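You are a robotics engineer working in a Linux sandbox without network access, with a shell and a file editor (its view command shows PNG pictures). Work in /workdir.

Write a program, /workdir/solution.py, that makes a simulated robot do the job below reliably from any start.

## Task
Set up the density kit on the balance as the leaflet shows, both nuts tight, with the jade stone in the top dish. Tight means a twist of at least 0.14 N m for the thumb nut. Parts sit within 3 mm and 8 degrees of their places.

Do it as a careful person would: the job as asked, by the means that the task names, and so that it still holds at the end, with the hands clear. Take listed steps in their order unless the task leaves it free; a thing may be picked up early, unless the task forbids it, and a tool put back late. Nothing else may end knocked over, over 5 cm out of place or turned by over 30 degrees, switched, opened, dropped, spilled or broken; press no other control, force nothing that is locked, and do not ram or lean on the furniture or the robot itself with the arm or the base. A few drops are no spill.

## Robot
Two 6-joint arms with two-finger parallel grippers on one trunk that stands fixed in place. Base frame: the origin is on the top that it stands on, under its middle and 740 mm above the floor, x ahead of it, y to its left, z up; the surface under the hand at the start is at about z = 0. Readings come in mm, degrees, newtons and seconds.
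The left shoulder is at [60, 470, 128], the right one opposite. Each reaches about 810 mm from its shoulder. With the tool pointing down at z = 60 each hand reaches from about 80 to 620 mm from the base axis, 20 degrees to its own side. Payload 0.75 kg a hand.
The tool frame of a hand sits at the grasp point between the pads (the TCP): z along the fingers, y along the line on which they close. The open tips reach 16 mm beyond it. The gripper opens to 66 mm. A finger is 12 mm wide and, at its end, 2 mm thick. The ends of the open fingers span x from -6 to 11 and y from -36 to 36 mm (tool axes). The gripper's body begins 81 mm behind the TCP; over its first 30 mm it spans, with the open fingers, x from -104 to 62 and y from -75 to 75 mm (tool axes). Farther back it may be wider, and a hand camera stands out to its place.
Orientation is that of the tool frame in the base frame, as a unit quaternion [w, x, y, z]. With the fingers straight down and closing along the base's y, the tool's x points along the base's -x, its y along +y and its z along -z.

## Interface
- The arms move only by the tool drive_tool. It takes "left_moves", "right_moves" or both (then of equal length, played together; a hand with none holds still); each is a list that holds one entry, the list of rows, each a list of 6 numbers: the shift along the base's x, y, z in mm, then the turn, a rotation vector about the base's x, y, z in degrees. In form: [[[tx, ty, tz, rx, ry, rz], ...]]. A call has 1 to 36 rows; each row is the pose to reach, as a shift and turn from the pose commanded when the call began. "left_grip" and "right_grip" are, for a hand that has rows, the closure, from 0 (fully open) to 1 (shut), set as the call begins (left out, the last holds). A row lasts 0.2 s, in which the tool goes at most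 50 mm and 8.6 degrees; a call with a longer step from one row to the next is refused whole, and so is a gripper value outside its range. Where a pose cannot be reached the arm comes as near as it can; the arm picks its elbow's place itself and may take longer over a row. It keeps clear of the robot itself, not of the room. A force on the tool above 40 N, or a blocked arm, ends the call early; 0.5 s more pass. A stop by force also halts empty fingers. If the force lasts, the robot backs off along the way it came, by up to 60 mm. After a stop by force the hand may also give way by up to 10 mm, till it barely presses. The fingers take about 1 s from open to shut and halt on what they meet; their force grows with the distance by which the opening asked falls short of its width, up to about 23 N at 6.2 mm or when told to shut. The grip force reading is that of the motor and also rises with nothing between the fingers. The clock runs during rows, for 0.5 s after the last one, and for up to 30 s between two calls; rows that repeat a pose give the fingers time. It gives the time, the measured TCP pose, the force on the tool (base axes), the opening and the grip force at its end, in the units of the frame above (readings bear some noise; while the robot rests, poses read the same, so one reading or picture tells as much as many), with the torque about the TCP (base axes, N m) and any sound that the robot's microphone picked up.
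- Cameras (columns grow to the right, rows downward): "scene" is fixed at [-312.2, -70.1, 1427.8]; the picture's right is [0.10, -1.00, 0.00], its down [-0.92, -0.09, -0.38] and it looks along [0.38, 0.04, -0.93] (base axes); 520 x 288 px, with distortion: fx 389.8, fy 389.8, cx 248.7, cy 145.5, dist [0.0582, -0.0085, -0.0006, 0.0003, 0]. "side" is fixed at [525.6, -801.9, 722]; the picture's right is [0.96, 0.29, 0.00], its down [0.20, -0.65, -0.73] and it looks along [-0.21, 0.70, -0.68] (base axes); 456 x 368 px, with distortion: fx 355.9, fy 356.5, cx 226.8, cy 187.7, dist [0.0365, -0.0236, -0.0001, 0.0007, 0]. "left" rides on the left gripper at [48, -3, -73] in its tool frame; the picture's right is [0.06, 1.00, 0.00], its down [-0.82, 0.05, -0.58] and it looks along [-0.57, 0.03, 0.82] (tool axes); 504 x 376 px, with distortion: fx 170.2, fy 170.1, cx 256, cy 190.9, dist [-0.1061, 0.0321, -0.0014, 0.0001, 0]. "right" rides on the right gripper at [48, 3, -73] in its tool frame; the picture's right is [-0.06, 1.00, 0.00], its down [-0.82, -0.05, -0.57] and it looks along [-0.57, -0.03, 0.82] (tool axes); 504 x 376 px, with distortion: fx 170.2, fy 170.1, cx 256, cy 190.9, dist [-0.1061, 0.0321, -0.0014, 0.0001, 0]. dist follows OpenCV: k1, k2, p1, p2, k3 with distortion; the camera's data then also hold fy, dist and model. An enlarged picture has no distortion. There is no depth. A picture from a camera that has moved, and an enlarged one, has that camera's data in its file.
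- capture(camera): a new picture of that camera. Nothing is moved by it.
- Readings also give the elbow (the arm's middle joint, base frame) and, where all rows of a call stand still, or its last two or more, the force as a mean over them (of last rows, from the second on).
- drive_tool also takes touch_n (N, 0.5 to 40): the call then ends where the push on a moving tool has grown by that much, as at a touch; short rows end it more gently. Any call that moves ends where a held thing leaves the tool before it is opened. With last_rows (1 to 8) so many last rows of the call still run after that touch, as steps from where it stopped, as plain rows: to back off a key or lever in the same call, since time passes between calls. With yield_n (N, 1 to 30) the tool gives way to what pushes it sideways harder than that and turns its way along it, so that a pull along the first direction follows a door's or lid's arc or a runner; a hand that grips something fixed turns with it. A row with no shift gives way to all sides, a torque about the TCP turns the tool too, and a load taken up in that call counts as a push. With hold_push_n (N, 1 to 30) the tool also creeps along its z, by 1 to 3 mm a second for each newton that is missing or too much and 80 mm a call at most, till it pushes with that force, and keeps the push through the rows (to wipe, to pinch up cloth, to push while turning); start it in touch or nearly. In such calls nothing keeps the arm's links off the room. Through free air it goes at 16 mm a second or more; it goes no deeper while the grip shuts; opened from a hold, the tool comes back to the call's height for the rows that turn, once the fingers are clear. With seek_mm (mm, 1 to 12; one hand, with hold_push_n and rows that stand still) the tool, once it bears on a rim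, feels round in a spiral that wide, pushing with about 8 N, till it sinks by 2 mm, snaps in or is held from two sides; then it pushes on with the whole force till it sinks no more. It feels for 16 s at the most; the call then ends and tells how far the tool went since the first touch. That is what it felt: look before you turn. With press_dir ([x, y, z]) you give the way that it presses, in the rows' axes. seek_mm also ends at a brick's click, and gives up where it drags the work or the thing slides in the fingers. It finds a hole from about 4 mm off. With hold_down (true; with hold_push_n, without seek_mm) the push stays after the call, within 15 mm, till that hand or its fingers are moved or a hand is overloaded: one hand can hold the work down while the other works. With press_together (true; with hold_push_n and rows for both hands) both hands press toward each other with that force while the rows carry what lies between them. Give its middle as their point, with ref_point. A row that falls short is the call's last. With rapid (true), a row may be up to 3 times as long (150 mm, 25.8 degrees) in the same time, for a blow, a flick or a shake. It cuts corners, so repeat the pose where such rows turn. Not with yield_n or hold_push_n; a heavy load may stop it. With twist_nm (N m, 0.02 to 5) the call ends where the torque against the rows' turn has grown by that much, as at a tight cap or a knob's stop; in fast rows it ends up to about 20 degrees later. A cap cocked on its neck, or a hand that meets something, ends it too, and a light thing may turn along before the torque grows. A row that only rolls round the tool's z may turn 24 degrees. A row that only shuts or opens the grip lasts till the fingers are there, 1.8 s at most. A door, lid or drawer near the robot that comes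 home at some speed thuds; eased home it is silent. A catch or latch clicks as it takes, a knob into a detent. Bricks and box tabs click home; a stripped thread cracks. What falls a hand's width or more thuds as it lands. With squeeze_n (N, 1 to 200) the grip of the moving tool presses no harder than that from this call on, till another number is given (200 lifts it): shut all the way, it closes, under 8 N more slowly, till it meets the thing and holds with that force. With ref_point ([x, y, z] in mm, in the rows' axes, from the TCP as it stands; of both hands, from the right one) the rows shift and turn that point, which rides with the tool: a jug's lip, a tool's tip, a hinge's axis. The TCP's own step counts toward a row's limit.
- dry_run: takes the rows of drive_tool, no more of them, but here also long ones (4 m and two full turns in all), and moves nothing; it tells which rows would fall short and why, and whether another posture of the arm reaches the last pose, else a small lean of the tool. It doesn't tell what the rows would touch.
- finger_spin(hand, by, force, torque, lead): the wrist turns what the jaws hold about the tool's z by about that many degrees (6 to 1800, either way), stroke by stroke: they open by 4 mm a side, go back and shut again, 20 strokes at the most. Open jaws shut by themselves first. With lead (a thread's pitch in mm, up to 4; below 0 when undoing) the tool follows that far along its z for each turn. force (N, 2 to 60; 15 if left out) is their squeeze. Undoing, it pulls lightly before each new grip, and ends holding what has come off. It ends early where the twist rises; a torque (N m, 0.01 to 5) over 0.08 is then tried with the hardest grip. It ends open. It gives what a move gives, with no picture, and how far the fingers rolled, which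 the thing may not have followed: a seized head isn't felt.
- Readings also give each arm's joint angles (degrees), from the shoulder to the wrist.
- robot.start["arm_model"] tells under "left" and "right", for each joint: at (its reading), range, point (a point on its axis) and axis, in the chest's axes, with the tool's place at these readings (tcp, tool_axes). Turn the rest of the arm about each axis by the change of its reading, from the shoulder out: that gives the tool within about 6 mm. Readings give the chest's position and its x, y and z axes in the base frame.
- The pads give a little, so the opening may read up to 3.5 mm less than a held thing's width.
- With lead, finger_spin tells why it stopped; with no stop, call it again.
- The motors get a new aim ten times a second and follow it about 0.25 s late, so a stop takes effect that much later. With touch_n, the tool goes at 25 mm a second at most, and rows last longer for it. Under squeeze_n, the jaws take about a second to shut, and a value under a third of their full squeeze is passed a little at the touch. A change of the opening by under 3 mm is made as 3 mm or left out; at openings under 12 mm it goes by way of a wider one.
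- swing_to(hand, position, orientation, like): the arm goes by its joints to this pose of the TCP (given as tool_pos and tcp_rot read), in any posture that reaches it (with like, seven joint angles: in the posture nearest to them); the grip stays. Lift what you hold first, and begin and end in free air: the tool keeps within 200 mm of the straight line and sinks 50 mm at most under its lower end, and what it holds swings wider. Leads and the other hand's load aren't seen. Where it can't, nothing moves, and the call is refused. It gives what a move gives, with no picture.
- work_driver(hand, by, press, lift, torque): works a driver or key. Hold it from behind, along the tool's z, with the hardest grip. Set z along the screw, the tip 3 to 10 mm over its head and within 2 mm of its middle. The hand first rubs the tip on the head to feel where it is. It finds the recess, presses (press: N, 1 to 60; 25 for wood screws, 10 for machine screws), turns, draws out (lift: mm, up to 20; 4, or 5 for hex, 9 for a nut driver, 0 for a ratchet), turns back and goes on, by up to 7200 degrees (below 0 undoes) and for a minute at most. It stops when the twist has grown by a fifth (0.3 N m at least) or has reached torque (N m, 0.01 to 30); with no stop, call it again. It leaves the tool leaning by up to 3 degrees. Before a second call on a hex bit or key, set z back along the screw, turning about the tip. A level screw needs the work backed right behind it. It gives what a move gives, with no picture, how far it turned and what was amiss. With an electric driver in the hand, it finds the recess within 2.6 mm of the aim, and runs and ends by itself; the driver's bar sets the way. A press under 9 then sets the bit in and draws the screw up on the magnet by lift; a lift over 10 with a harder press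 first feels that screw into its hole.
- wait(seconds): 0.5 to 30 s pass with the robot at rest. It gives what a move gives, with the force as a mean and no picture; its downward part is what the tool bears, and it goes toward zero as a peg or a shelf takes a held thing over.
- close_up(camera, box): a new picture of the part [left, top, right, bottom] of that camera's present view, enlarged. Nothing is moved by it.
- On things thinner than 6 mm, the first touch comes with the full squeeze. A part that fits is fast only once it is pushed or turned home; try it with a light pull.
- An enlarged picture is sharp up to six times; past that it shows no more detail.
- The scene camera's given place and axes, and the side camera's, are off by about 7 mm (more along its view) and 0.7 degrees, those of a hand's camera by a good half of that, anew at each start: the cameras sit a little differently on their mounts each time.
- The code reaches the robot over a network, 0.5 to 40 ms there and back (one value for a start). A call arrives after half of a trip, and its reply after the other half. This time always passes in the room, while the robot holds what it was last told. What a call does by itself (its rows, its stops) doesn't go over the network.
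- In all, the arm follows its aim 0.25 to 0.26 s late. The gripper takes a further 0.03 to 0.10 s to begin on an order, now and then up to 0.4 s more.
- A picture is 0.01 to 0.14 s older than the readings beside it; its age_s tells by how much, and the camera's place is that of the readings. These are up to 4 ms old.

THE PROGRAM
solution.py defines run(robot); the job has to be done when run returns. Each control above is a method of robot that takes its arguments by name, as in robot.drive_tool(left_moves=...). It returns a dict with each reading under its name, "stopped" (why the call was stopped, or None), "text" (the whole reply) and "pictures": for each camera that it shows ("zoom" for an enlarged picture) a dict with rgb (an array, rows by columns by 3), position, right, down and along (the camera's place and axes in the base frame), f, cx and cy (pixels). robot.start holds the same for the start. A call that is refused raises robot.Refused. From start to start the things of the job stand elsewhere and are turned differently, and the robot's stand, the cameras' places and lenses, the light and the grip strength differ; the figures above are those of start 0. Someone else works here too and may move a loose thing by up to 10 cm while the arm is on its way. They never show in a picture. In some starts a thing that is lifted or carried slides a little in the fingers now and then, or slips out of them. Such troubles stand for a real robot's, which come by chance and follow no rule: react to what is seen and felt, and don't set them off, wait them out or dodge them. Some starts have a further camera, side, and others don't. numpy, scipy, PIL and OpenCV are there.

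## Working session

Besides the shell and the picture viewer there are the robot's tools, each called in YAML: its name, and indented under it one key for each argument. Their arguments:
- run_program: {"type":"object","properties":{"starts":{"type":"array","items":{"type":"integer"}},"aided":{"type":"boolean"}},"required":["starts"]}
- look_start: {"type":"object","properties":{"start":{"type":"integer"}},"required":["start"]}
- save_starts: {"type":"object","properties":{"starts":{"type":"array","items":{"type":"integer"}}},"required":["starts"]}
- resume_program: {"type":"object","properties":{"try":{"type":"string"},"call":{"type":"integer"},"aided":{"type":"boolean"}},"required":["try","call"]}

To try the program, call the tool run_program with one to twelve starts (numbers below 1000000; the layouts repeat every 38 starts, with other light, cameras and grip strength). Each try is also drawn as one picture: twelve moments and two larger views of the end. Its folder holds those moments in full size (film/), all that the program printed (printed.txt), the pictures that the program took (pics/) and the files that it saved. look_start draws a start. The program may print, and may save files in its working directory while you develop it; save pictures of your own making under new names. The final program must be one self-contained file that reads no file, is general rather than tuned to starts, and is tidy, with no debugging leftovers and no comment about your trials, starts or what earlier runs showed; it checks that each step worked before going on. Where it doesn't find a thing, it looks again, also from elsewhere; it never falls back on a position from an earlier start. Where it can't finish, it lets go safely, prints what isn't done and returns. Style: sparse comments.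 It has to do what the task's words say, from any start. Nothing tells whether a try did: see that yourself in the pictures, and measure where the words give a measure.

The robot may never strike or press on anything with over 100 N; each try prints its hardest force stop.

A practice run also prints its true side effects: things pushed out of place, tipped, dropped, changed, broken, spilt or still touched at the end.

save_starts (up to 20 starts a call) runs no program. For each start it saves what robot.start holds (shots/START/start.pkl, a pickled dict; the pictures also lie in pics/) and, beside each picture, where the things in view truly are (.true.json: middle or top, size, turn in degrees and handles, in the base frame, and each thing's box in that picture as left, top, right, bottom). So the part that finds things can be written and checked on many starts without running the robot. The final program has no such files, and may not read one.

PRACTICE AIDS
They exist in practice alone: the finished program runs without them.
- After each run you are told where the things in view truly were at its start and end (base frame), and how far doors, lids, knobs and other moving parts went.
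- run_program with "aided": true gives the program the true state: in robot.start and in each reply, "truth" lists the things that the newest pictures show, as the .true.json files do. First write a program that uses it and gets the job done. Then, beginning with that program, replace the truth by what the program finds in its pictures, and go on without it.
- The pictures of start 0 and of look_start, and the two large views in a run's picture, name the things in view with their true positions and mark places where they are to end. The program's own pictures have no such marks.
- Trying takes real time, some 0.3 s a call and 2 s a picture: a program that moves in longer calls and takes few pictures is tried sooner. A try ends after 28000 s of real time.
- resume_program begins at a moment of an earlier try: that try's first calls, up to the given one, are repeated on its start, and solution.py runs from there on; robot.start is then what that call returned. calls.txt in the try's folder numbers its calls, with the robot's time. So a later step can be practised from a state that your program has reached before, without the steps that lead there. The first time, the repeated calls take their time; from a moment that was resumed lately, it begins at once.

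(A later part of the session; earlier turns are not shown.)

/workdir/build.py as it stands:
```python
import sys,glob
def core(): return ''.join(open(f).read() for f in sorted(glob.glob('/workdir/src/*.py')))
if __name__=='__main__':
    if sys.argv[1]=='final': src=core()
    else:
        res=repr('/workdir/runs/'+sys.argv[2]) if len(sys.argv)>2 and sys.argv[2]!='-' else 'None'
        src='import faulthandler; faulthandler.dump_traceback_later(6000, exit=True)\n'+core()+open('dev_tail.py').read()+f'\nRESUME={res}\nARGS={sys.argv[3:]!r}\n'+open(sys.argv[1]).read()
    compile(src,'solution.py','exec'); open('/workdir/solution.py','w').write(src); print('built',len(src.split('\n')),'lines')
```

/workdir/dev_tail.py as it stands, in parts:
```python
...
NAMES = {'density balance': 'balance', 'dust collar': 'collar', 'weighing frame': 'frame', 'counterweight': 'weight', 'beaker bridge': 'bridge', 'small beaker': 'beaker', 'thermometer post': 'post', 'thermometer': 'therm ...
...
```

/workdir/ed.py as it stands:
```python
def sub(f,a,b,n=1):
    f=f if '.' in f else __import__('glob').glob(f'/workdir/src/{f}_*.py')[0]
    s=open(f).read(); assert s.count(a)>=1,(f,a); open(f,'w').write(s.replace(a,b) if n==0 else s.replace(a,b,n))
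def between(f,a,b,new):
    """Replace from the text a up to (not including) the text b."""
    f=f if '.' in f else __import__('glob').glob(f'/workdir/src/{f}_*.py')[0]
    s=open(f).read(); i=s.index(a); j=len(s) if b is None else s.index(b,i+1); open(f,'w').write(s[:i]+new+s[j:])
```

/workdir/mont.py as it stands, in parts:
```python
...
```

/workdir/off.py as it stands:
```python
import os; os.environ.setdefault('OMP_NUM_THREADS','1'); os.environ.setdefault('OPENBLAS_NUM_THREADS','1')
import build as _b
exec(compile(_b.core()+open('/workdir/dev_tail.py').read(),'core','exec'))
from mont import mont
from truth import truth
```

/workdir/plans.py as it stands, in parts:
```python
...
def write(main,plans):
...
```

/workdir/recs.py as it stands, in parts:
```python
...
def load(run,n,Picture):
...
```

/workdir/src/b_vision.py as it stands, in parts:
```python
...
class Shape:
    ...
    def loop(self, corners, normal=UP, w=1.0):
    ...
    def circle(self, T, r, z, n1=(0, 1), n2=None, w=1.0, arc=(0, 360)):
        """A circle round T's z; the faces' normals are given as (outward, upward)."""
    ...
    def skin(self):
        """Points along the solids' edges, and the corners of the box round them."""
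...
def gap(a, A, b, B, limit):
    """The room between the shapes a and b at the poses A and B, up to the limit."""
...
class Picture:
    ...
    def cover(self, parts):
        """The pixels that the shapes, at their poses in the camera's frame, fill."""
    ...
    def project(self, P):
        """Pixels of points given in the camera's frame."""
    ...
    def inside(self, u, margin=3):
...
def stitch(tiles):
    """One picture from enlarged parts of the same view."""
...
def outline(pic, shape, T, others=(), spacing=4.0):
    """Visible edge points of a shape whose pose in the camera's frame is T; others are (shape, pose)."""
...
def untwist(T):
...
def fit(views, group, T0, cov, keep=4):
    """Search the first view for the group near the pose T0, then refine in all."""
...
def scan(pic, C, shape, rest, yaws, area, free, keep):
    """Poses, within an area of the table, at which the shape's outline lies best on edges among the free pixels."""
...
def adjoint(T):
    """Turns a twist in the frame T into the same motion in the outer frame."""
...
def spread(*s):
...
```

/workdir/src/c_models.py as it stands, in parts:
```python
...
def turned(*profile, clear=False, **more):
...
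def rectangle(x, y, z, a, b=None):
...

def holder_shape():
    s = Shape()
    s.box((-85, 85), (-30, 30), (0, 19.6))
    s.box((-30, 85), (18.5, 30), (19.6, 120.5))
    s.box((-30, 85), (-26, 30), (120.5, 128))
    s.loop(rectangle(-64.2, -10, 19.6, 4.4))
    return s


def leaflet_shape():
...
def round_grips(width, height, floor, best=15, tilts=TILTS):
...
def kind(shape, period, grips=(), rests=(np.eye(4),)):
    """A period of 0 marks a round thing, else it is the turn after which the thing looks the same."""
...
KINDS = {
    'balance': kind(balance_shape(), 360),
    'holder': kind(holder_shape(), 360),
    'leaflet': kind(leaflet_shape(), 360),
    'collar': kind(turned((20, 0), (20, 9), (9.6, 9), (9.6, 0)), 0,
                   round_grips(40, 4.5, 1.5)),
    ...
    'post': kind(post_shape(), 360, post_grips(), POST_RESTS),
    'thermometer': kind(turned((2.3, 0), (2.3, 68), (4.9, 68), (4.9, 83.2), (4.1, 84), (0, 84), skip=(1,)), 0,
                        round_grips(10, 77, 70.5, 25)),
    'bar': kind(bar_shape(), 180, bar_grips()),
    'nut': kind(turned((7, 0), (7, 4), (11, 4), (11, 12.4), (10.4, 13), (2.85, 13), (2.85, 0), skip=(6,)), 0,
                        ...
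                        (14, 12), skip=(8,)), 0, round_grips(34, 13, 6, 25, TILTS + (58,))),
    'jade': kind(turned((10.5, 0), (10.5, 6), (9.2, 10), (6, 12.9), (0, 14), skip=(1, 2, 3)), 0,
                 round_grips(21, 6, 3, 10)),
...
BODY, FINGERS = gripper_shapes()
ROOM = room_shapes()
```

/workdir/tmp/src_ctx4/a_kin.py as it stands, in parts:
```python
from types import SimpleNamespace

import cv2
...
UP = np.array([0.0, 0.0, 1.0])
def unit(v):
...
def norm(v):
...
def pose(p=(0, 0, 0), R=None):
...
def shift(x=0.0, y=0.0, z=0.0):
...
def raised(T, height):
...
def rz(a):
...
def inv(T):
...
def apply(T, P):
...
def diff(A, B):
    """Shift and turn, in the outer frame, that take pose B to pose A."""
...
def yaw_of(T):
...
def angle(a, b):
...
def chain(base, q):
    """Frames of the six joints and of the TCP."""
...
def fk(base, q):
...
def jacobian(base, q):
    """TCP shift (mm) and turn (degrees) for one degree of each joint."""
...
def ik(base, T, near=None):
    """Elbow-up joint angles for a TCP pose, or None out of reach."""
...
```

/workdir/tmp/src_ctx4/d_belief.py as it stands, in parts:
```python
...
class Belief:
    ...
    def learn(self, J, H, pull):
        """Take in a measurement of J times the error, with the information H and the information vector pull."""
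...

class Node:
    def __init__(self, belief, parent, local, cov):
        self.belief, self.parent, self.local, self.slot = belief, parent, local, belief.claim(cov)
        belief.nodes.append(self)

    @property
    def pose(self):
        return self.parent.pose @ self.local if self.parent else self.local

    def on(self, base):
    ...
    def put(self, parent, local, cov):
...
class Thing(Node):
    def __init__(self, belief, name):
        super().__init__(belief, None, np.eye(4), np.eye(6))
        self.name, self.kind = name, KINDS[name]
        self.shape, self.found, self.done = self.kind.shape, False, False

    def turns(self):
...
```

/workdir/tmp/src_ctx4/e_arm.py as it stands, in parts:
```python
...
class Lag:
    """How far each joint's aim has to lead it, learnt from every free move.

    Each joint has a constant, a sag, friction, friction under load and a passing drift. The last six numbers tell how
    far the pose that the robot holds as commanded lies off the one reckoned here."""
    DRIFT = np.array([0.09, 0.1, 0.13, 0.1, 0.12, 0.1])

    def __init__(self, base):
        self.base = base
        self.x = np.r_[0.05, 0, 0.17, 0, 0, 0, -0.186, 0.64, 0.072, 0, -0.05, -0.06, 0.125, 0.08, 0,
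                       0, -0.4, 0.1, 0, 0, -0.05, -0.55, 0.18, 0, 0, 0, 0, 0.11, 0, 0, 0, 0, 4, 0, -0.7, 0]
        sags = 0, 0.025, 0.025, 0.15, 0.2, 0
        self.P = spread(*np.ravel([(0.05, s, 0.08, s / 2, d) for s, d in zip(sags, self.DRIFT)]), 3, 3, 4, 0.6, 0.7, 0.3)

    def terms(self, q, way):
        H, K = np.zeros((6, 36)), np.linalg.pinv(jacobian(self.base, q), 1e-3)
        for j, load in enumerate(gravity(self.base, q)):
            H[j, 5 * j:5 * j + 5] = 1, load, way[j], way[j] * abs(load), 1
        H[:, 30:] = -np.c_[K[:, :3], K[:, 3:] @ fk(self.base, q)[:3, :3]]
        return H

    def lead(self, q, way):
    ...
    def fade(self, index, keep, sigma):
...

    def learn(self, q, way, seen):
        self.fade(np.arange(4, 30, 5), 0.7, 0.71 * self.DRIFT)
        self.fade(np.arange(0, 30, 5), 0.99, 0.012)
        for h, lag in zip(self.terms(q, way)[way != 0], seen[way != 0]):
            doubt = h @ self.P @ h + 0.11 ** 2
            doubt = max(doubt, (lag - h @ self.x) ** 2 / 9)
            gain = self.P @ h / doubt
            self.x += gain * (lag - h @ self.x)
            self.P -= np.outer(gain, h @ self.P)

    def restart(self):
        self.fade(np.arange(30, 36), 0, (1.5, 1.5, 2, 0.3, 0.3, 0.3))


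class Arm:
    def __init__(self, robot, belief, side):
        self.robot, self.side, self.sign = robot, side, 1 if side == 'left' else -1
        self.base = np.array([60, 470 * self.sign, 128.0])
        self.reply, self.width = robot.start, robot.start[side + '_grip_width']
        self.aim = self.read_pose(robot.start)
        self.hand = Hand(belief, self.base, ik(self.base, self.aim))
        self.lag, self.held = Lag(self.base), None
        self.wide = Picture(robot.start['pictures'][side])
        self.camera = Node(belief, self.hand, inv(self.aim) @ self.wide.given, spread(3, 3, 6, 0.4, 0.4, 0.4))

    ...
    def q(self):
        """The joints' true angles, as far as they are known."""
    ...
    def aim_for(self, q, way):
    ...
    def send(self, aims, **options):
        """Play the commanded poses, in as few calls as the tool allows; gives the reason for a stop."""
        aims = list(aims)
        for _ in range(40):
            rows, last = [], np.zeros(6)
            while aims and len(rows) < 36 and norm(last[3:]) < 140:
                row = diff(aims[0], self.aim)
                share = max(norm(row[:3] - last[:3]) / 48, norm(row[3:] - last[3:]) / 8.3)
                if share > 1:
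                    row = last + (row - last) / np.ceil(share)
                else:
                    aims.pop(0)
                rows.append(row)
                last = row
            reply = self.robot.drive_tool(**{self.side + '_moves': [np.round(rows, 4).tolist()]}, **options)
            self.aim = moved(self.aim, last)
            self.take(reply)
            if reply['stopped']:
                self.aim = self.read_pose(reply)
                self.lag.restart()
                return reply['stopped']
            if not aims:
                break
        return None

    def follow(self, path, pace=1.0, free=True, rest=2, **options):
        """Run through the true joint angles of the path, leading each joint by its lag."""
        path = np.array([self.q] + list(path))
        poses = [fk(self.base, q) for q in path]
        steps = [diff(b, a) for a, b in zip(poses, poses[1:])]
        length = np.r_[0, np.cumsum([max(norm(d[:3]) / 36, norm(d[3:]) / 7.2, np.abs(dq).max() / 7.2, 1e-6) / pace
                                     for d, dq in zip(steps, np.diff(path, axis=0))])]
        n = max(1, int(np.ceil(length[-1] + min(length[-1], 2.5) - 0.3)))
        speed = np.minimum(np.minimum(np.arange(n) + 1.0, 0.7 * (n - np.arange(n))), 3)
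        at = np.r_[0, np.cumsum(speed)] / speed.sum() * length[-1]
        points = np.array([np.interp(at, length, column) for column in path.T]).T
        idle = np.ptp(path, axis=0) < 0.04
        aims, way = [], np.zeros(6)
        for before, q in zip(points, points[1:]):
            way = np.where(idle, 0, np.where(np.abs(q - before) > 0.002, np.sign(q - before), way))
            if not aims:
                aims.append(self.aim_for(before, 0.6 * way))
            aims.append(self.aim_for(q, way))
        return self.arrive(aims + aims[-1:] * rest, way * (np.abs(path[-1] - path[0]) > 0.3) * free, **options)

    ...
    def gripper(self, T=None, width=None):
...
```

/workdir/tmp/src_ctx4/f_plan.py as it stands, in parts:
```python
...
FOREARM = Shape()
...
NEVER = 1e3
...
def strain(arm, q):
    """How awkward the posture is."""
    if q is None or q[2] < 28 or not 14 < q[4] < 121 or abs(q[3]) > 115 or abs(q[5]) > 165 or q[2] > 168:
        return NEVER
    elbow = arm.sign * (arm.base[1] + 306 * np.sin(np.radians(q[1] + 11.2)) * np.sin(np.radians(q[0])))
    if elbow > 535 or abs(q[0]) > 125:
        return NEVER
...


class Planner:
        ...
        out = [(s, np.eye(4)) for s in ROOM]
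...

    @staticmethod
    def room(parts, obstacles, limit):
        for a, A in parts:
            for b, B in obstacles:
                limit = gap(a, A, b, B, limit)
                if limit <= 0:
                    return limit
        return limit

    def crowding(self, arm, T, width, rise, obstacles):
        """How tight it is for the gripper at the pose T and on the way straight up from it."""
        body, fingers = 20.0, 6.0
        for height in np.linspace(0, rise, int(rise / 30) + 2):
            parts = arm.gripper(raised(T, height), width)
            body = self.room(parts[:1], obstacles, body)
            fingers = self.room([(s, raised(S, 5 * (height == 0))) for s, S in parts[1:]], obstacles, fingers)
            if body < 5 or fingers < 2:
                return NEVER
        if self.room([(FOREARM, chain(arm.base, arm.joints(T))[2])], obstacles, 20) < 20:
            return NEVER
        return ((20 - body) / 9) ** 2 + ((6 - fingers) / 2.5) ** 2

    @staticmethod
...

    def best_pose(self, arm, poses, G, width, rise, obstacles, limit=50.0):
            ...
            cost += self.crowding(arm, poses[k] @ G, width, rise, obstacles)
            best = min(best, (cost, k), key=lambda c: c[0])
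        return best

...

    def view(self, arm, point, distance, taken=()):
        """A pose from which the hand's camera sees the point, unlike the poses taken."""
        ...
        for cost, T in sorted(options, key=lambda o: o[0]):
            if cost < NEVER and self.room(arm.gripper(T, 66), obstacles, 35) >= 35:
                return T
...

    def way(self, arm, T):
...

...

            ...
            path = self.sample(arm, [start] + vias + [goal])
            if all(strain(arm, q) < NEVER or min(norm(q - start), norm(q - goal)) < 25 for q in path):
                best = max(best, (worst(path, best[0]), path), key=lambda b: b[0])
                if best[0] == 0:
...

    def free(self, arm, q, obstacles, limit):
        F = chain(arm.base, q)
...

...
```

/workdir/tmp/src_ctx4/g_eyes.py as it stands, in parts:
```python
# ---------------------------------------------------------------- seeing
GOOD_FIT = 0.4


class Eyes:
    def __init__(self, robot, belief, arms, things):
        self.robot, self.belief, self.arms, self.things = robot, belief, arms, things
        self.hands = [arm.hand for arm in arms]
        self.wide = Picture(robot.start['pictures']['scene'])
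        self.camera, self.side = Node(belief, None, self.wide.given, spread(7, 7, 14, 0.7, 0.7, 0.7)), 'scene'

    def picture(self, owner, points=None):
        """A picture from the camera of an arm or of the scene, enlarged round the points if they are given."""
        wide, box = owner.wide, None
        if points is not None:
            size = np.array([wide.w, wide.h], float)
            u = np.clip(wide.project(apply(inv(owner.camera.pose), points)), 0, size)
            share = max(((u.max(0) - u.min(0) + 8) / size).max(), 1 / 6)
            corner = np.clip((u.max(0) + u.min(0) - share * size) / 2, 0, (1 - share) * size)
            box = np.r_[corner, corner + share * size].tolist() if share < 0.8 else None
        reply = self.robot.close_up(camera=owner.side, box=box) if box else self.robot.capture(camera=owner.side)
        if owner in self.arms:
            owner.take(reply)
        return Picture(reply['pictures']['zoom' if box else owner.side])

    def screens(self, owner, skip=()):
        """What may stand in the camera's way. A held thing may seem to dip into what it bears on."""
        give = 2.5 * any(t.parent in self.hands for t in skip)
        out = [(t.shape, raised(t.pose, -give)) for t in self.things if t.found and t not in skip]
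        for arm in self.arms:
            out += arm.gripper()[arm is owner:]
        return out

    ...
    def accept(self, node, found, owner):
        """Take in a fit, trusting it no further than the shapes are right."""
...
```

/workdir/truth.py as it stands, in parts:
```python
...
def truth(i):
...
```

```bash
cd /workdir && cp -r src tmp/src_ctx6 && cat t_plan.py && cat an_dry.py | head -30 && python3 - <<'E'
from off import *
for t in truth(0):
    if t['name'] in('thermometer','basket hanger','parts holder','jade stone','weighing dish'): print({k:v for k,v in t.items() if k not in('box',)})
for i in range(20):
    r=sorted((round(min(np.hypot(t['centre'][0]-60,t['centre'][1]-y) for y in(-470,470))),NAMES[t['name']]) for t in truth(i))[:2]
    m=min((round(np.hypot(*t['centre'][:2])),NAMES[t['name']]) for t in truth(i))
    print(i,r,m,end=' | ')
E
grep -v "    fit" runs/01[12]_start*/log.txt | grep -E "insert .* (post|thermometer)" | cut -c1-120
```

```text
exec(open('off.py').read())
class Mock:
    """Perfect kinematic robot, no pictures."""
    def __init__(s,i):
        s.start=pickle.load(open(f'shots/{i}/start.pkl','rb'))
def all_truth(i):
    import glob
    f=sorted(glob.glob(f'runs/*_start{i}/survey.pkl')); T=pickle.load(open(f[-1],'rb'))['truth'] if f else []
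    for t in truth(i):
        if not any(u['name']==t['name'] and norm(np.subtract(u['centre'],t['centre']))<15 for u in T): T.append(t)
    if not any(t['name']=='leaflet' for t in T): T.append(dict(name='leaflet',centre=[625,0,133],yaw=-90,foot_top_z=[0,265]))
    return T
def mock_job(i,post=0):
    job=Job(Mock(i)); set_truth(job,all_truth(i),post); job.rows=0
    for arm in job.arms:
        def follow(path,pace=1,arm=arm,**k): arm.hand.read(path[-1]); job.rows+=len(path)
        def grip(w,arm=arm,**k): arm.width=w
        arm.follow,arm.grip,arm.relax=follow,grip,lambda:None
    job.see=lambda *a,**k:True; job.see_held=job.see; job.see_seat=job.see; job.settle=job.see
    def close_on(arm,thing,G,width): arm.width=width; thing.hang_on(arm.hand); arm.held=thing
    job.close_on=close_on
    def insert(arm,base,seat,s,*a):
        T=base.pose@seat@inv(arm.held.local)
        job.go(arm,raised(T,s.gate+22)); job.slide(arm,T); q=arm.q
        job.txt+='>%s%.0f(%.1f)'%(arm.side[0],angle(T[:3,2],-UP)*np.sign(-T[2,0]+1e-3),strain(arm,q))
    job.insert=insert
    def screw(arm,base,seat,G):
        job.txt+='span%d'%job.plan.arc(arm,arm.held,base.pose@seat,G,36); arm.held.put(base,seat@shift(z=-THREAD),np.eye(6)); arm.held=None; arm.width=36
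    job.screw=screw; job.see_kit=lambda *a:(None,{}); job.eyes.match=lambda *a:True
    pd,ho=job.put_down,job.hand_over
    def put_down(arm,X): job.txt+='>PUT'; pd(arm,X)
    def hand_over(arm,*a): job.txt+='>HO'+arm.side[0]; ho(arm,*a)
    job.put_down,job.hand_over=put_down,hand_over
    return job
if __name__=='__main__':
  for i in map(int,sys.argv[1:]):
    job=mock_job(i); job.txt=''; t0=time.time()
    for arm in job.arms: job.park(arm)
    for s in STEPS:
        job.txt+=' '+s.name[:4]; t=time.time()
        try: job.mount(s)
        except Trouble as e:
            job.txt+='!!!'+str(e)
            for a in job.arms: a.held=None; a.hand.read(ik(a.base,shift(300,480*a.sign-20,300)@ry(175)))
            th=next(t for t in job.things if t.name==s.name and not t.done); th.put(*job.seats(s),np.eye(6)); th.done=True
        if time.time()-t>6: job.txt+='[%.0fs]'%(time.time()-t)
    print(i,'%.0fs'%(time.time()-t0),job.txt,flush=True)
from off import *
import re,collections
D=pickle.load(open('runs/013_start0/dry.pkl','rb')); base=np.array([60,470,128.]); radii=np.arange(330,115,-6.0)
tab=collections.defaultdict(dict); B=[]
for direction,z,tilt,az,t in D:
    m=re.search(r'row ([\d, ]+) \(row \d+: ([^;]*);',t)
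    if not m: tab[direction,z,tilt][az]='ok '+t[:20]*('ERR' in t); continue
    rows=[int(a) for a in m[1].split(',')]; k=rows[0]-1
    tab[direction,z,tilt][az]='%d%s'%(radii[k],'B' if 'body' in m[2] else m[2][:7].replace(' ',''))
    if 'body' in m[2] and k>0: B.append((direction,z,tilt,az,radii[k]+3))
for k,v in tab.items(): print(k,*['%-11s'%x for x in v.values()])
pickle.dump(B,open('tmp/B.pkl','wb'))
feet=ROOM[3]
for direction,z,tilt,az,r in B[::3]:
    T=pose(base*(1,1,0))@rz(direction)@shift(r,0,z)@rz(az)@ry(180-tilt); q=ik(base,T); F=chain(base,q)
    up=Shape(); up.rod(1,0,300)
    print((z,tilt,az,r),q.round(0)[1:5],'body-feet %.0f fingers %.0f body-upper %.0f'%(gap(BODY,T,feet,np.eye(4),200),gap(FINGERS[1],T,feet,np.eye(4),200),gap(BODY,T,up,F[1],200)))
{'name': 'thermometer', 'centre': [435.0, -305.0, 102.0], 'size': [10.0, 10.0, 84.0], 'yaw': -90.0, 'tilt': 0, 'foot_top_z': [60.0, 144.0]}
{'name': 'basket hanger', 'centre': [435.0, -362.0, 86.0], 'size': [30.0, 30.0, 119.0], 'yaw': -90.0, 'tilt': 0, 'foot_top_z': [26.0, 145.0]}
{'name': 'weighing dish', 'centre': [133.0, -240.0, 9.0], 'size': [34.0, 34.0, 17.0], 'yaw': -168.0, 'tilt': 0, 'foot_top_z': [0.0, 17.0]}
{'name': 'jade stone', 'centre': [487.0, 8.0, 7.0], 'size': [21.0, 21.0, 14.0], 'yaw': -113.0, 'tilt': 0, 'foot_top_z': [0.0, 14.0]}
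{'name': 'parts holder', 'centre': [441.0, -310.0, 64.0], 'size': [170.0, 60.0, 128.0], 'yaw': -90.0, 'tilt': 0, 'foot_top_z': [0.0, 128.0]}
0 [(241, 'dish'), (255, 'nut')] (192, 'beaker') | 1 [(139, 'nut'), (192, 'weight')] (223, 'weight') | 2 [(132, 'dish'), (167, 'weight')] (142, 'collar') | 3 [(214, 'bar'), (234, 'collar')] (141, 'post') | 4 [(148, 'collar'), (171, 'nut')] (87, 'weight') | 5 [(153, 'collar'), (235, 'nut')] (187, 'jade') | 6 [(151, 'nut'), (254, 'bar')] (186, 'weight') | 7 [(138, 'weight'), (206, 'nut')] (153, 'collar') | 8 [(161, 'post'), (181, 'bar')] (146, 'bridge') | 9 [(172, 'bar'), (196, 'dish')] (145, 'beaker') | 10 [(155, 'nut'), (199, 'dish')] (116, 'collar') | 11 [(216, 'post'), (243, 'collar')] (85, 'dish') | 12 [(197, 'dish'), (243, 'bar')] (92, 'collar') | 13 [(149, 'nut'), (150, 'weight')] (150, 'collar') | 14 [(246, 'jade'), (256, 'beaker')] (222, 'weight') | 15 [(184, 'dish'), (228, 'nut')] (207, 'weight') | 16 [(178, 'nut'), (183, 'bar')] (169, 'bridge') | 17 [(175, 'beaker'), (239, 'jade')] (119, 'nut') | 18 [(133, 'dish'), (148, 'nut')] (125, 'weight') | 19 [(169, 'dish'), (189, 'bar')] (244, 'bridge') | runs/011_start13/log.txt: 132   327 insert left post q [-77.  40.  55.  40.  76. -79.]
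runs/011_start13/log.txt: 161   410 insert right thermometer q [56. 13. 85.  1. 62. -1.]
runs/011_start2/log.txt: 143   360 insert left post q [-81.  45.  45.  40.  88. -87.]
runs/011_start6/log.txt: 125   332 insert left post q [-67.  36.  54.  20.  84. 104.]
runs/011_start6/log.txt: 158   424 insert right thermometer q [ 60.  14.  88.   5.  48. -10.]
runs/011_start8/log.txt: 128   311 insert left post q [-56.  36.  56. -13.  61.  27.]
runs/011_start8/log.txt: 156   389 insert right thermometer q [50. 14. 85.  2. 62. -6.]
runs/012_start2/log.txt: 140   346 insert left post q [-81.  45.  45.  40.  88. -87.]
runs/012_start2/log.txt: 171   443 insert right thermometer q [58. 11. 89.  3. 60. -9.]
```

```bash
cd /workdir && python3 an_dry.py 2>&1 | cut -c1-130 | head -90; cat main_x.py; python3 - <<'E'
import pickle
D=pickle.load(open('/workdir/runs/013_start0/dry.pkl','rb'))
print(D[5][-1][:900])
E
```

```text
(-90, 14, -30) ok          138B        168B        198B        330joint6  
(-90, 14, -10) 120B        150B        168B        174B        330joint6  
(-90, 14, 10) 174B        162B        180B        156B        330joint6  
(-90, 14, 25) 198B        186B        180B        150B        330joint6  
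(-90, 14, 40) 204B        210B        180B        138B        330joint6  
(-90, 50, -30) 120B        138B        156B        180B        330joint6  
(-90, 50, -10) ok          138B        162B        162B        330joint6  
(-90, 50, 10) 126B        150B        162B        150B        330joint6  
(-90, 50, 25) 150B        174B        162B        144B        330joint6  
(-90, 50, 40) 330thearm   186B        162B        138B        330joint6  
(-90, 110, -30) ok          ok          ok          120B        330joint6  
(-90, 110, -10) ok          ok          ok          ok          330joint6  
(-90, 110, 10) ok          ok          ok          ok          330joint6  
(-90, 110, 25) ok          120B        ok          ok          330joint6  
(-90, 110, 40) 126thearm   144B        ok          ok          330joint6  
(0, 14, -30) ok          150B        180B        198B        330joint6  
(0, 14, -10) 126B        162B        168B        168B        330joint6  
(0, 14, 10) 174B        174B        168B        156B        330joint6  
(0, 14, 25) 198B        192B        180B        150B        330joint6  
(0, 14, 40) 330thearm   210B        180B        138B        330joint6  
(14, -30, 45, np.float64(141.0)) [ -2. 146. -14.  64.] body-feet 32 fingers 13 body-upper 82
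(14, -10, 0, np.float64(123.0)) [-20. 157.  -0.  53.] body-feet -3 fingers 2 body-upper 74
(14, -10, 135, np.float64(177.0)) [-21. 158. -13.  38.] body-feet 21 fingers 34 body-upper 76
(14, 10, 90, np.float64(183.0)) [-14. 152.  14.  45.] body-feet 36 fingers 49 body-upper 107
(14, 25, 45, np.float64(189.0)) [-19. 161.  42.  37.] body-feet 10 fingers 26 body-upper 58
(14, 40, 0, np.float64(207.0)) [ -25.  175. -180.    9.] body-feet -17 fingers 45 body-upper 44
(14, 40, 135, np.float64(141.0)) [  6. 142.  16.  71.] body-feet 25 fingers 19 body-upper 73
(50, -30, 90, np.float64(159.0)) [-16. 151. -28.  65.] body-feet 14 fingers 41 body-upper 83
(50, -10, 90, np.float64(165.0)) [-25. 151. -12.  56.] body-feet 18 fingers 49 body-upper 89
(50, 10, 45, np.float64(153.0)) [-35. 157.  10.  52.] body-feet -2 fingers 17 body-upper 65
(50, 25, 0, np.float64(153.0)) [-53. 168.  -0.  40.] body-feet -22 fingers 22 body-upper 39
(50, 25, 135, np.float64(147.0)) [-12. 145.  13.  70.] body-feet 14 fingers 31 body-upper 79
(50, 40, 135, np.float64(141.0)) [ -1. 140.  15.  79.] body-feet 25 fingers 27 body-upper 75
(110, 40, 45, np.float64(147.0)) [-45. 158.  39.  80.] body-feet -15 fingers -2 body-upper 36
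(14, -30, 135, np.float64(201.0)) [-16. 161. -52.  38.] body-feet 12 fingers 34 body-upper 66
(14, -10, 90, np.float64(171.0)) [-16. 154. -14.  45.] body-feet 24 fingers 38 body-upper 95
(14, 10, 45, np.float64(177.0)) [-21. 158.  13.  38.] body-feet 21 fingers 28 body-upper 76
(14, 25, 0, np.float64(201.0)) [-26. 166.   0.  15.] body-feet 14 fingers 55 body-upper 86
(14, 25, 135, np.float64(153.0)) [ -4. 146.  14.  61.] body-feet 24 fingers 29 body-upper 83
(14, 40, 135, np.float64(141.0)) [  6. 142.  16.  71.] body-feet 25 fingers 19 body-upper 73
def run(robot):
    job, st = begin(robot)
    try:
        L, R = job.arms
        for arm in job.arms: job.park(arm)
        out = []
        for arm in (L,):
            for direction in (-90, 0):
              for z in (14, 50, 110):
                for tilt in (-30, -10, 10, 25, 40):
                    for az in (0, 45, 90, 135, 180):
                        if z != 14 and direction == 0: continue
                        radii = np.arange(330, 115, -6.0)
                        Ts = [pose(arm.base * (1, 1, 0)) @ rz(direction) @ shift(r, 0, z) @ rz(az) @ ry(180 - tilt) for r in radii]
                        rows = [diff(T, arm.aim).tolist() for T in Ts]
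                        try: t = robot.dry_run(left_moves=[rows])['text']
                        except Exception as e: t = 'ERR %s' % e
                        out.append((direction, z, tilt, az, t))
        pickle.dump(out, open('dry.pkl', 'wb'))
        arm = R
        for p, tilt in (((330, -60, 290), 15), ((300, -330, 280), 5), ((380, -20, 300), 30)):
            T = shift(*p) @ rz(60) @ ry(180 - tilt)
            job.go(arm, T)
            def probe(tag):
                ds = []
                for _ in range(2):
                    arm.hop(T, 12, False); ds.append(diff(arm.aim, arm.read_pose(arm.reply)))
                say(tag, 'aim-meas', np.mean(ds, 0))
            for _ in range(3): job.hop(arm, T, 12)
            probe('before')
            for name, d, opt in (('cw', (0, 0, 0, 0, 0, -30), dict(twist_nm=0.02)), ('up', (0, 0, 25, 0, 0, -30), dict(twist_nm=0.02)), ('down', (0, 0, -25, 0, 0, -30), dict(twist_nm=0.02)), ('down touch', (0, 0, -30, 0, 0, 0), dict(touch_n=0.5)), ('up touch', (0, 0, 30, 0, 0, 0), dict(touch_n=0.5))):
                x = arm.lag.x.copy(); q0 = arm.q
                stopped = arm.follow(arm.line(moved(T, np.array(d, float))), 0.5, free=False, **opt)
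                way = np.sign(arm.q - q0) * (np.abs(arm.q - q0) > .05); M = arm.read_pose(arm.reply)
                x0 = arm.lag.x.copy(); arm.lag.x[30:] = 0
                say(name, bool(stopped), 'went', diff(arm.hand.pose, T), 'lead way', diff(arm.aim_for(arm.q, way), M), 'lead 0', diff(arm.aim_for(arm.q, 0 * way), M), 'old offset', x[30:])
                arm.lag.x = x
                arm.send([arm.aim] * 3); say('   drift', diff(arm.read_pose(arm.reply), M))
                probe('   after')
    except Exception:
        say(traceback.format_exc()); print(traceback.format_exc()[-300:])
    finish()
left hand would fall short: row 36 (row 36: the arm would meet the robot's body; short by 8.0 mm and 0.0 degrees; no clear posture reaches the last pose from here; it does with the tool turned by [11.0, 10.0, 2.0] degrees about the base axes)
```

```bash
cd /workdir && python3 - <<'E'
import pickle,glob,re,collections
C=collections.Counter(); ex={}
for f in glob.glob('runs/01[12]_start*/calls.pkl'):
    for n,name,k,r in pickle.load(open(f,'rb')):
        for l in r.get('text','').split('\n'):
            key=re.sub(r'-?\d+\.?\d*','N',l)[:70]
            C[key]+=1; ex[key]=l
for k,v in C.most_common(60): 
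    if v<400: print(v,ex[k][:260])
print(r.keys())
E
for r in 011_start13 011_start6 012_start2; do grep -v "    fit" runs/$r/log.txt | grep -A14 -E "insert .* post" | grep -E "sink|see_seat" | tail -2 | cut -c1-130; done; grep -h -v "    fit" runs/01[12]*/log.txt | grep -oE "see_seat> \((True|False|None), (True|False)\)" | sort | uniq -c
```

```text
321 taken
9 stopped in row 5 (right hand): the held thing left the tool; the commanded pose is now the measured one
8 left hand out of reach, approached as far as the arm can: row 3 (row 3: the arm would meet the robot's body; short by 4.0 mm and 0.0 degrees)
4 heard: thud
2 stopped in row 21 (right hand): the torque grew by the amount asked; the commanded pose is now the measured one
1 stopped in row 7 (left hand): the held thing left the tool; the commanded pose is now the measured one
1 stopped in row 24 (left hand): the torque grew by the amount asked; the commanded pose is now the measured one
1 the left upper arm leant on something, up to 51 N
1 hardest press of base, trunk or arm so far: 50 N
1 stops so far: 1
1 stopped in row 27 (left hand): the arm was blocked (upper arm on something outside); the commanded pose is now the measured one
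dict_keys(['stopped', 'text', '1.63 times; it has an f, cx and cy of its own', 'truth'])
 143   363 see_seat> (True, True) [-0.34  0.74 -1.09 -0.02 -0.14  0.1 ] sd [0.11 0.48 0.39] F [1.4, -3.7, 5.7]
 143   363 sink> -1.1
 139   372 see_seat> (None, True) [ 0.35 -0.15 -2.06 -0.35  0.13  0.09] sd [0.19 0.61 0.63] F [1.2, -3.9, 4.4]
 139   372 sink> -2.1
 153   392 see_seat> (True, True) [-0.21 -1.62  1.11  0.43 -0.3   0.07] sd [0.14 1.15 1.02] F [2.0, -14.7, 2.1]
 153   392 sink> 1.1
     16 see_seat> (False, True)
      1 see_seat> (None, False)
     12 see_seat> (None, True)
     22 see_seat> (True, False)
    502 see_seat> (True, True)
```

```bash
cd /workdir && grep -l "left the tool" runs/01[12]*/log.txt; for f in $(grep -l "left the tool" runs/01[12]*/log.txt); do grep -v "    fit" $f | grep -B4 -A2 "left the tool" | head -16 | cut -c1-170; echo; done; grep -h -v "    fit" runs/01[12]*/log.txt | grep -B1 -A1 -E "see_seat> \((False|None)" | grep -E "insert|False|None" | cut -c1-110 | head -5;  for f in runs/01[12]*/log.txt; do grep -v "    fit" $f | awk -v f=$f '/insert/{p=$5} /see_seat> \((False|None)/{c[p" held"]++} /see_seat> \(.*, False\)/{c[p" kit"]++} END{for(k in c) print f,k,c[k]}'; done
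```

```text
runs/011_start18/log.txt
runs/011_start4/log.txt
runs/012_start10/log.txt
 214   914 STROKE 6 turned 260 None F [4.2, 9.2, 4.9] T [-0.15, 0.08, 0.06] w 20.5
 220   937 NUT [True, True, True] height 1.68
 221   941 settle> True [-0.16 -0.63 -0.23 -0.09 -0.13  0.01]
 222   944 width 20.7
 224   986 STOPPED stopped in row 8 (right hand): the held thing left the tool; the commanded pose is now the measured one
 224   986 STROKE 7 turned 142 stopped in row 8 (right hand): the held thing left the tool; the commanded pose is now the measured one F [-4.9, -9.4, -4.0] T [0.14, -0.04
 224   986 clock: 403.3
left_tool_pos: [295.8, 457.6, 301.2]
--
right_elbow: [162.9, -295.9, 357.9]
right joints allow a turn about the tool's z of: [110.0, -240.0]
chest position: [0.0, -0.1, 128.1]
chest axes: [[1.0, 0.0, 0.0], [0.0, 1.0, 0.0], [0.0, 0.0, 1.0]]
stopped in row 8 (right hand): the held thing left the tool; the commanded pose is now the measured one
 229  1005 NUT [True, True, True] height 1.73
 231  1015 settle> True [-0.18  0.35 -1.5   0.08  0.01  0.13]

 291  1254 STROKE 10 turned 249 None F [-3.6, -6.2, 0.4] T [0.16, 0.03, 0.05] w 20.6
 297  1272 NUT [True, True, True] height 1.88
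 298  1275 settle> True [-1.09 -0.77 -0.26 -0.11 -0.18 -0.07]
 299  1277 width 20.6
 301  1320 STOPPED stopped in row 15 (right hand): the held thing left the tool; the commanded pose is now the measured one
 301  1320 STROKE 11 turned 60 stopped in row 15 (right hand): the held thing left the tool; the commanded pose is now the measured one F [-2.0, -5.0, -2.1] T [0.19, -0.0
 301  1320 clock: 613.9
left_tool_pos: [293.3, 456.3, 300.4]
--
right_elbow: [155.9, -308.9, 369.0]
right joints allow a turn about the tool's z of: [50.0, -290.0]
chest position: [0.1, -0.1, 128.1]
chest axes: [[1.0, 0.0, 0.0], [0.0, 1.0, 0.0], [0.0, 0.0, 1.0]]
stopped in row 15 (right hand): the held thing left the tool; the commanded pose is now the measured one
 306  1335 NUT [False, False, False] height 1.88
 309  1345 settle> True [ 0.04 -0.15 -0.52 -0.09  0.26  0.21]

  90   183 settle> True [ 0.36  0.1  -0.72 -0.04  0.23 -0.12]
  90   183 close_on [-0.14  0.12  0.82  0.08  0.23  0.1 ]
  91   185 close_on> width 9.1
  93   191 insert left frame q [-82.  29.  61.  -4.  71.  14.]
  94   197 STOPPED stopped in row 7 (left hand): the held thing left the tool; the commanded pose is now the measured one
  94   197 Traceback (most recent call last):
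  File "solution.py", line 1982, in run
--
    self.go(arm, raised(base.pose @ seat, s.gate + 22) @ inv(thing.local))
    ~~~~~~~^^^^^^^^^^^^^^^^^^^^^^^^^^^^^^^^^^^^^^^^^^^^^^^^^^^^^^^^^^^^^^^
  File "solution.py", line 1455, in go
    raise Trouble('the %s arm was stopped: %s' % (arm.side, stopped))
<run_path>.Trouble: the left arm was stopped: stopped in row 7 (left hand): the held thing left the tool; the commanded pose is now the measured one

  94   197 END clock 113.6 cpu 7

 132   352 see_seat> (None, True) [ 0.28 -1.   13.77 -0.37  0.19  0.26] sd [0.17 0.34 0.62] F [5.0, -11.2, 2.7
 134   358 see_seat> (None, True) [-0.14  0.25 12.82  0.05  0.08 -0.2 ] sd [0.17 0.45 0.59] F [4.9, -12.3, 3.3
 136   364 see_seat> (None, True) [ 0.16 -0.01 10.61 -0.1   0.16  0.13] sd [0.18 0.53 0.59] F [5.1, -13.2, 1.9
 139   372 see_seat> (None, True) [ 0.35 -0.15 -2.06 -0.35  0.13  0.09] sd [0.19 0.61 0.63] F [1.2, -3.9, 4.4]
 158   450 see_seat> (False, True) [ 4.72 -0.55 12.45 -0.08 -2.01 -0.22] sd [1.45 0.27 0.79] F [2.6, 3.1, 16.2
runs/011_start11/log.txt weight kit 1
runs/011_start13/log.txt bridge kit 2
runs/011_start6/log.txt post held 4
runs/012_start0/log.txt hanger held 16
runs/012_start0/log.txt hanger kit 15
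runs/012_start12/log.txt jade kit 4
runs/012_start12/log.txt hanger held 1
runs/012_start12/log.txt hanger kit 1
runs/012_start12/log.txt jade held 1
runs/012_start19/log.txt frame held 7
```

```bash
cd /workdir && cat > tmp/e1.py <<'E'
from ed import *
sub('a','from types import SimpleNamespace\n','import re\nfrom types import SimpleNamespace\n')
# ---- models
sub('c',"""    s.loop(rectangle(-64.2, -10, 19.6, 4.4))
""","""    s.loop(rectangle(-64.2, -10, 19.6, 4.4))
    for x, r in ((52, 11.6), (-5, 3.3)):
        s.circle(shift(x, -6), r, 128, w=0.5)
""")
sub('c',"def holder_shape():","""def thermometer_shape():
    s = turned((0, 0), (0.85, 0.17), (1.57, 0.65), (2.05, 1.37), (2.22, 2.22), (2.22, 68), (4.93, 68), (4.93, 83),
               (3.95, 84), (0, 84), skip=(5,), smooth=(1, 2, 3, 4))
    s.circle(np.eye(4), 2.22, 10.4, (1, 0), w=0.7)
    return s


def holder_shape():""")
between('c',"    'thermometer': kind(turned","    'bar': kind","    'thermometer': kind(thermometer_shape(), 0, round_grips(10, 77, 70.5, 25)),\n")
sub('c',"(0, 14), skip=(1, 2, 3))","(0, 14), smooth=(1, 2, 3))")
# ---- belief
sub('d',"""        self.shape, self.found, self.done = self.kind.shape, False, False
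""","""        self.shape, self.located, self.turned = self.kind.shape, False, 0.0

    @property
    def found(self):
        return self.located and (not isinstance(self.parent, Thing) or self.parent.found)
""")
sub('d',"""class Node:
""",'''def about(T, pivot, cov):
    """The covariance of twists in the frame pivot, as twists in the frame T."""
    A = adjoint(inv(T) @ pivot)
    return A @ cov @ A.T


class Node:
''')
# ---- arm
between('e',"    def __init__(self, base):\n        self.base = base\n        self.x","    def terms",'''    OFFSET = np.arange(30, 36)

    def __init__(self, base, q):
        self.base = base
        self.x = np.r_[0.05, 0, 0.17, 0, 0, 0, -0.186, 0.64, 0.072, 0, -0.05, -0.06, 0.125, 0.08, 0,
                       0, -0.4, 0.1, 0, 0, -0.05, -0.55, 0.18, 0, 0, 0, 0, 0.11, 0, 0, np.zeros(6)]
        sags = 0, 0.025, 0.025, 0.15, 0.2, 0
        self.P = spread(*np.ravel([(0.05, s, 0.08, s / 2, d) for s, d in zip(sags, self.DRIFT)]), *np.zeros(6))
        self.restart(q, 2)

''')
sub('e','''lies off the one reckoned here."""
    DRIFT = np.array([0.09, 0.1, 0.13, 0.1, 0.12, 0.1])

    OFFSET''','''lies off the one reckoned here."""
    DRIFT = np.array([0.09, 0.1, 0.13, 0.1, 0.12, 0.1])
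    OFFSET''')
sub('e',"""    def learn(self, q, way, seen):
""","""    def learn(self, q, way, seen):
        miss = jacobian(self.base, q) @ (seen - self.lead(q, way))
        if norm(miss[:3]) > 7 or norm(miss[3:]) > 2.5:
            self.fade(self.OFFSET, 1, np.repeat([norm(miss[:3]), norm(miss[3:])], 3) / 2)
""")
between('e',"    def restart(self):","\n\nclass Arm",'''    def restart(self, q, doubt=1):
        """At the start and after a stop, the robot takes the measured pose and half of the sag as commanded."""
        self.fade(self.OFFSET, 0, doubt * np.array([1.5, 1.5, 2, 0.3, 0.3, 0.3]))
        sag = jacobian(self.base, q) @ self.lead(q, np.zeros(6))
        self.x[self.OFFSET] = np.r_[sag[:3], sag[3:] @ fk(self.base, q)[:3, :3]] / 2
''')
sub('e',"Lag(self.base), None","Lag(self.base, self.hand.q), None")
sub('e',"""                self.lag.restart()
                return reply['stopped']
""","""                self.lag.restart(self.hand.q)
                return reply['stopped']
            if 'out of reach' in reply['text']:
                self.lag.fade(Lag.OFFSET, 1, (5, 5, 5, 1, 1, 1))
""")
sub('e',"    def follow(self, path",'''    def meets_itself(self, T):
        """Whether the robot would hold the tool back from the pose T near the arm's own foot."""
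        out = (T[:3, 3] - self.base) * (1, 1, 0)
        if norm(out) > 235 or T[2, 3] > 125:
            return False
        high, low = (ik(self.base, pose(-5 * unit(out)) @ raised(T, height)) for height in (120, -2))
        if high is None or low is None:
            return True
        path = [*np.linspace(self.q, high, 7)[1:], (high + low) / 2, low]
        rows = [diff(self.aim_for(q, np.zeros(6)), self.aim).tolist() for q in path]
        short = re.search(r'fall short: rows? ([\\d, ]+)', self.robot.dry_run(**{self.side + '_moves': [rows]})['text'])
        return bool(short) and str(len(rows)) in re.findall(r'\\d+', short[1])

    def follow(self, path''')
# ---- planner
between('f',"    elbow = arm.sign","        return NEVER\n    return (max(0, 62","""    swing = max(300 * np.sin(np.radians(q[1] + a)) * np.sin(np.radians(q[0])) + extra for a, extra in ((0, -10), (11.2, 0)))
    if arm.side == 'left' and swing > 65 or abs(q[0]) > 125:
""")
sub('f',"""            best = min(best, (cost, k), key=lambda c: c[0])
""","""            if cost < best[0] and not arm.meets_itself(poses[k] @ G):
                best = cost, k
""")
sub('f',"def view(self, arm, point, distance, taken=()):","def view(self, arm, point, distance, taken=(), floor=0):")
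sub('f',"if cost < NEVER and self.room(arm.gripper(T, 66)","if cost < NEVER and T[2, 3] > floor and self.room(arm.gripper(T, 66)")
sub('f',"""            if all(strain(arm, q) < NEVER or min(norm(q - start), norm(q - goal)) < 25 for q in path):
""","""            easy = all(strain(arm, q) < NEVER or min(norm(q - start), norm(q - goal)) < 25 for q in path)
            if easy and not any(self.spills(arm, q) for q in path):
""")
sub('f',"    def free(self, arm, q,",'''    @staticmethod
    def spills(arm, q):
        return arm.held and arm.held.name == 'beaker' and angle((fk(arm.base, q) @ arm.held.local)[:3, 2], UP) > 15

    def free(self, arm, q,''')
between('f',"    @staticmethod\n    def detours",None,'''    @staticmethod
    def above(arm, q, height):
        """A list of one posture that much higher, or of none."""
        T = fk(arm.base, q)
        inward = unit(np.r_[arm.base[:2] - T[:2, 3], 0])
        for pull in (0, 20, 45, 75, 110, 150, -40, -90):
            up = ik(arm.base, pose(pull * inward) @ raised(T, height))
            if strain(arm, up) < NEVER:
                return [up]
        return []

    def detours(self, arm, start, goal):
        yield []
        z = [fk(arm.base, q)[2, 3] for q in (start, goal)]
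        for top in max(z) + np.array([0, 40, 90, 150]):
            yield self.above(arm, start, top - z[0]) + self.above(arm, goal, top - z[1])
        chance = np.random.default_rng(0)
        for _ in range(150):
            a, b = (self.above(arm, q, chance.uniform(10, 150)) for q in (start, goal))
            middle = (start + goal) / 2 + chance.normal(0, (12, 15, 20, 15, 15, 25)) - (0, 12, 0, 0, 0, 0)
            yield a + [middle] + b
''')
# ---- eyes
sub('g',"GOOD_FIT = 0.4\n",'''GOOD_FIT = 0.4
FLAT = spread(0, 0, 0.3, 0.15, 0.15, 0)
TABLE, FAR_SIDE = ((-20, -540), (620, 540)), ((380, -260), (720, 260))
TIERS = (('balance',), ('leaflet', 'holder'), ('frame', 'bridge', 'bar', 'beaker'),
         ('post', 'collar', 'dish', 'jade', 'weight', 'nut'))


def colour_fits(name, light, red, blue):
    """Whether the thing has its colour, given as logarithms against what is round it."""
    if name in ('bar', 'collar'):
        return light < -0.2
    if name in ('jade', 'bridge'):
        return red < -0.25
    if name in ('nut', 'post', 'frame'):
        return max(abs(red), abs(blue)) < 0.22 and light > -0.4
    return name not in ('weight', 'dish') or light > -0.5 and red > -0.15


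def corners(T, xs, ys, zs):
    return apply(T, [(x, y, z) for x in xs for y in ys for z in zs])


def bounds(thing, margin=0.0):
    low, high = thing.shape.skin()[1:]
    return corners(thing.pose, *zip(low - margin, high + margin))
''')
sub('g',"spread(7, 7, 14, 0.7, 0.7, 0.7)), 'scene'\n","spread(7, 7, 14, 0.7, 0.7, 0.7)), 'scene'\n        self.duds = []\n")
sub('g',"    def screens(self, owner",'''    def mosaic(self, owner, area):
        """Enlarged pictures of an area of the table, joined into one with about a pixel to the millimetre."""
        size = np.array([owner.wide.w, owner.wide.h], float)
        P = apply(inv(owner.camera.pose), corners(np.eye(4), *zip(*area), (0, 60)))
        u = np.clip(owner.wide.project(P), 0.06 * size * (owner in self.arms), size - 0.06 * size * (owner in self.arms))
        tile = size / np.clip(np.linalg.norm(P, axis=1).mean() / owner.wide.f[0], 2, 6)
        low = np.minimum(u.min(0), size - tile)
        high = np.maximum(u.max(0) - tile, low)
        xs, ys = (np.linspace(a, b, int(np.ceil((b - a) / (0.88 * t))) + 1) for a, b, t in zip(low, high, tile))
        boxes = [np.r_[x, y, (x, y) + tile].tolist() for x in xs for y in ys]
        return Picture(stitch([self.robot.close_up(camera=owner.side, box=box)['pictures']['zoom'] for box in boxes]))

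    def screens(self, owner''')
open('src/g_eyes.py','a').write('''
    def search(self, owner, area):
        """Look over an area of the table for all that is not found yet, the large things first."""
        pic, B = self.mosaic(owner, area), inv(owner.camera.pose)
        for tier in TIERS:
            names = [name for name in tier if any(t.name == name and not t.found for t in self.things)]
            screens = self.screens(owner) + [(ROOM[3], np.eye(4))]
            screens += [(FOREARM, chain(arm.base, arm.q)[2]) for arm in self.arms if arm is not owner]
            filled = pic.cover([(s, B @ T) for s, T in screens] + [(FINGERS[k], B @ T) for k, T in ()])
            free = 1 - cv2.dilate(filled, np.ones((5, 5), np.uint8))
            finds = [f for name in names for f in self.spot(name, pic, owner, area, screens, free)]
            for f in sorted(finds, key=lambda f: -f.worth):
                thing = next((t for t in self.things if t.name == f.name and not t.found), None)
                others = [(t.shape, t.pose) for t in self.things if t.found] + [(s, np.eye(4)) for s in ROOM[2:]]
                if thing and f.worth > 0.46 and all(gap(thing.shape, f.flat, s, T, 1) > -4 for s, T in others):
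                    self.adopt(thing, f, owner)

    def spot(self, name, pic, owner, area, screens, free):
        """Fits of one kind of thing standing on the table, each with its worth."""
        K, C = KINDS[name], owner.camera.pose
        doubt = np.sqrt(np.diag(self.belief.doubt(owner.camera)))
        depth, lean = np.clip(2 * doubt[:3].max(), 4, 12), np.clip(doubt[3:].max(), 0.8, 4)
        area, yaws = (FAR_SIDE, (-120, -60)) if name == 'leaflet' else (area, (0, K.period))
        for rest in K.rests:
            poses, step, turn_step = scan(pic, C, K.shape, rest, yaws, area, free, 5 if K.period else 8)
            cov = spread(step / 2 + 3, step / 2 + 3, depth, lean, lean, turn_step / 1.5 if K.period else 0.01)
            for T in poses:
                f = fit([(pic, C, screens)], [(K.shape, np.eye(4))], T, about(T, pose(T[:3, 3]), cov), 2)
                if f and f.count > 11:
                    upright = f.T @ inv(rest)
                    f.name, f.flat = name, shift(*upright[:2, 3]) @ rz(yaw_of(upright)) @ rest
                    f.worth = self.worth(f, pic, C, free)
                    yield f

    def worth(self, f, pic, C, free):
        """A fit's score, less where it is much hidden, has the wrong colour or has led astray before."""
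        shape, T = KINDS[f.name].shape, inv(C) @ f.T
        shown = f.count / max(len(outline(pic, shape, T).w), 1)
        worth = f.score - 0.004 * f.odd - max(0, 0.6 - shown) - 0.1 * (not pic.inside(pic.project(T[:3, 3])))
        worth -= 0.1 * sum(name == f.name and norm(p - f.flat[:3, 3]) < 15 for name, p in self.duds)
        body, k = pic.cover([(shape, T)]), int(6 * pic.f[0] / norm(T[:3, 3]))
        near, far = (cv2.dilate(body, np.ones((n * k + 1,) * 2, np.uint8)) for n in (2, 4))
        masks = [m * free > 0 for m in (cv2.erode(body, np.ones((3, 3), np.uint8)), far - near)]
        if min(m.sum() for m in masks) < 4:
            return worth - 0.15
        r, g, b = np.subtract(*[np.median(np.log(pic.rgb[m] + 8.0), axis=0) for m in masks])
        return worth - 0.15 * (not colour_fits(f.name, (r + g + b) / 3, r - g, b - g))

    def adopt(self, thing, f, owner):
        cov = spread(60, 60, 0, 0, 0, 20 if thing.kind.period else 0.1) + FLAT * (30 if thing.name == 'post' else 1)
        thing.put(None, f.flat, about(f.flat, pose(f.flat[:3, 3]), cov))
        thing.located, f.pull = True, f.H @ untwist(inv(f.flat) @ f.T)
        self.accept(thing, f, owner)
''')
sub('g'," + [(FINGERS[k], B @ T) for k, T in ()]","")
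sub('g',"""        out = [(t.shape, raised(t.pose, -give)) for t in self.things if t.found and t not in skip]
        for arm in self.arms:
            out += arm.gripper()[arm is owner:]
""","""        out = [(t.shape, raised(t.pose, -give)) for t in self.things if t.found and t not in skip]
        for arm in self.arms:
            out += arm.gripper()[arm is owner:]
""")
E
python3 tmp/e1.py 2>&1 || PYTHONPATH=. python3 tmp/e1.py; git status 2>/dev/null | head -1; grep -n "swing" src/f_plan.py
```

```text
17:    swing = max(300 * np.sin(np.radians(q[1] + a)) * np.sin(np.radians(q[0])) + extra for a, extra in ((0, -10), (11.2, 0)))
18:    if arm.side == 'left' and swing > 65 or abs(q[0]) > 125:
```

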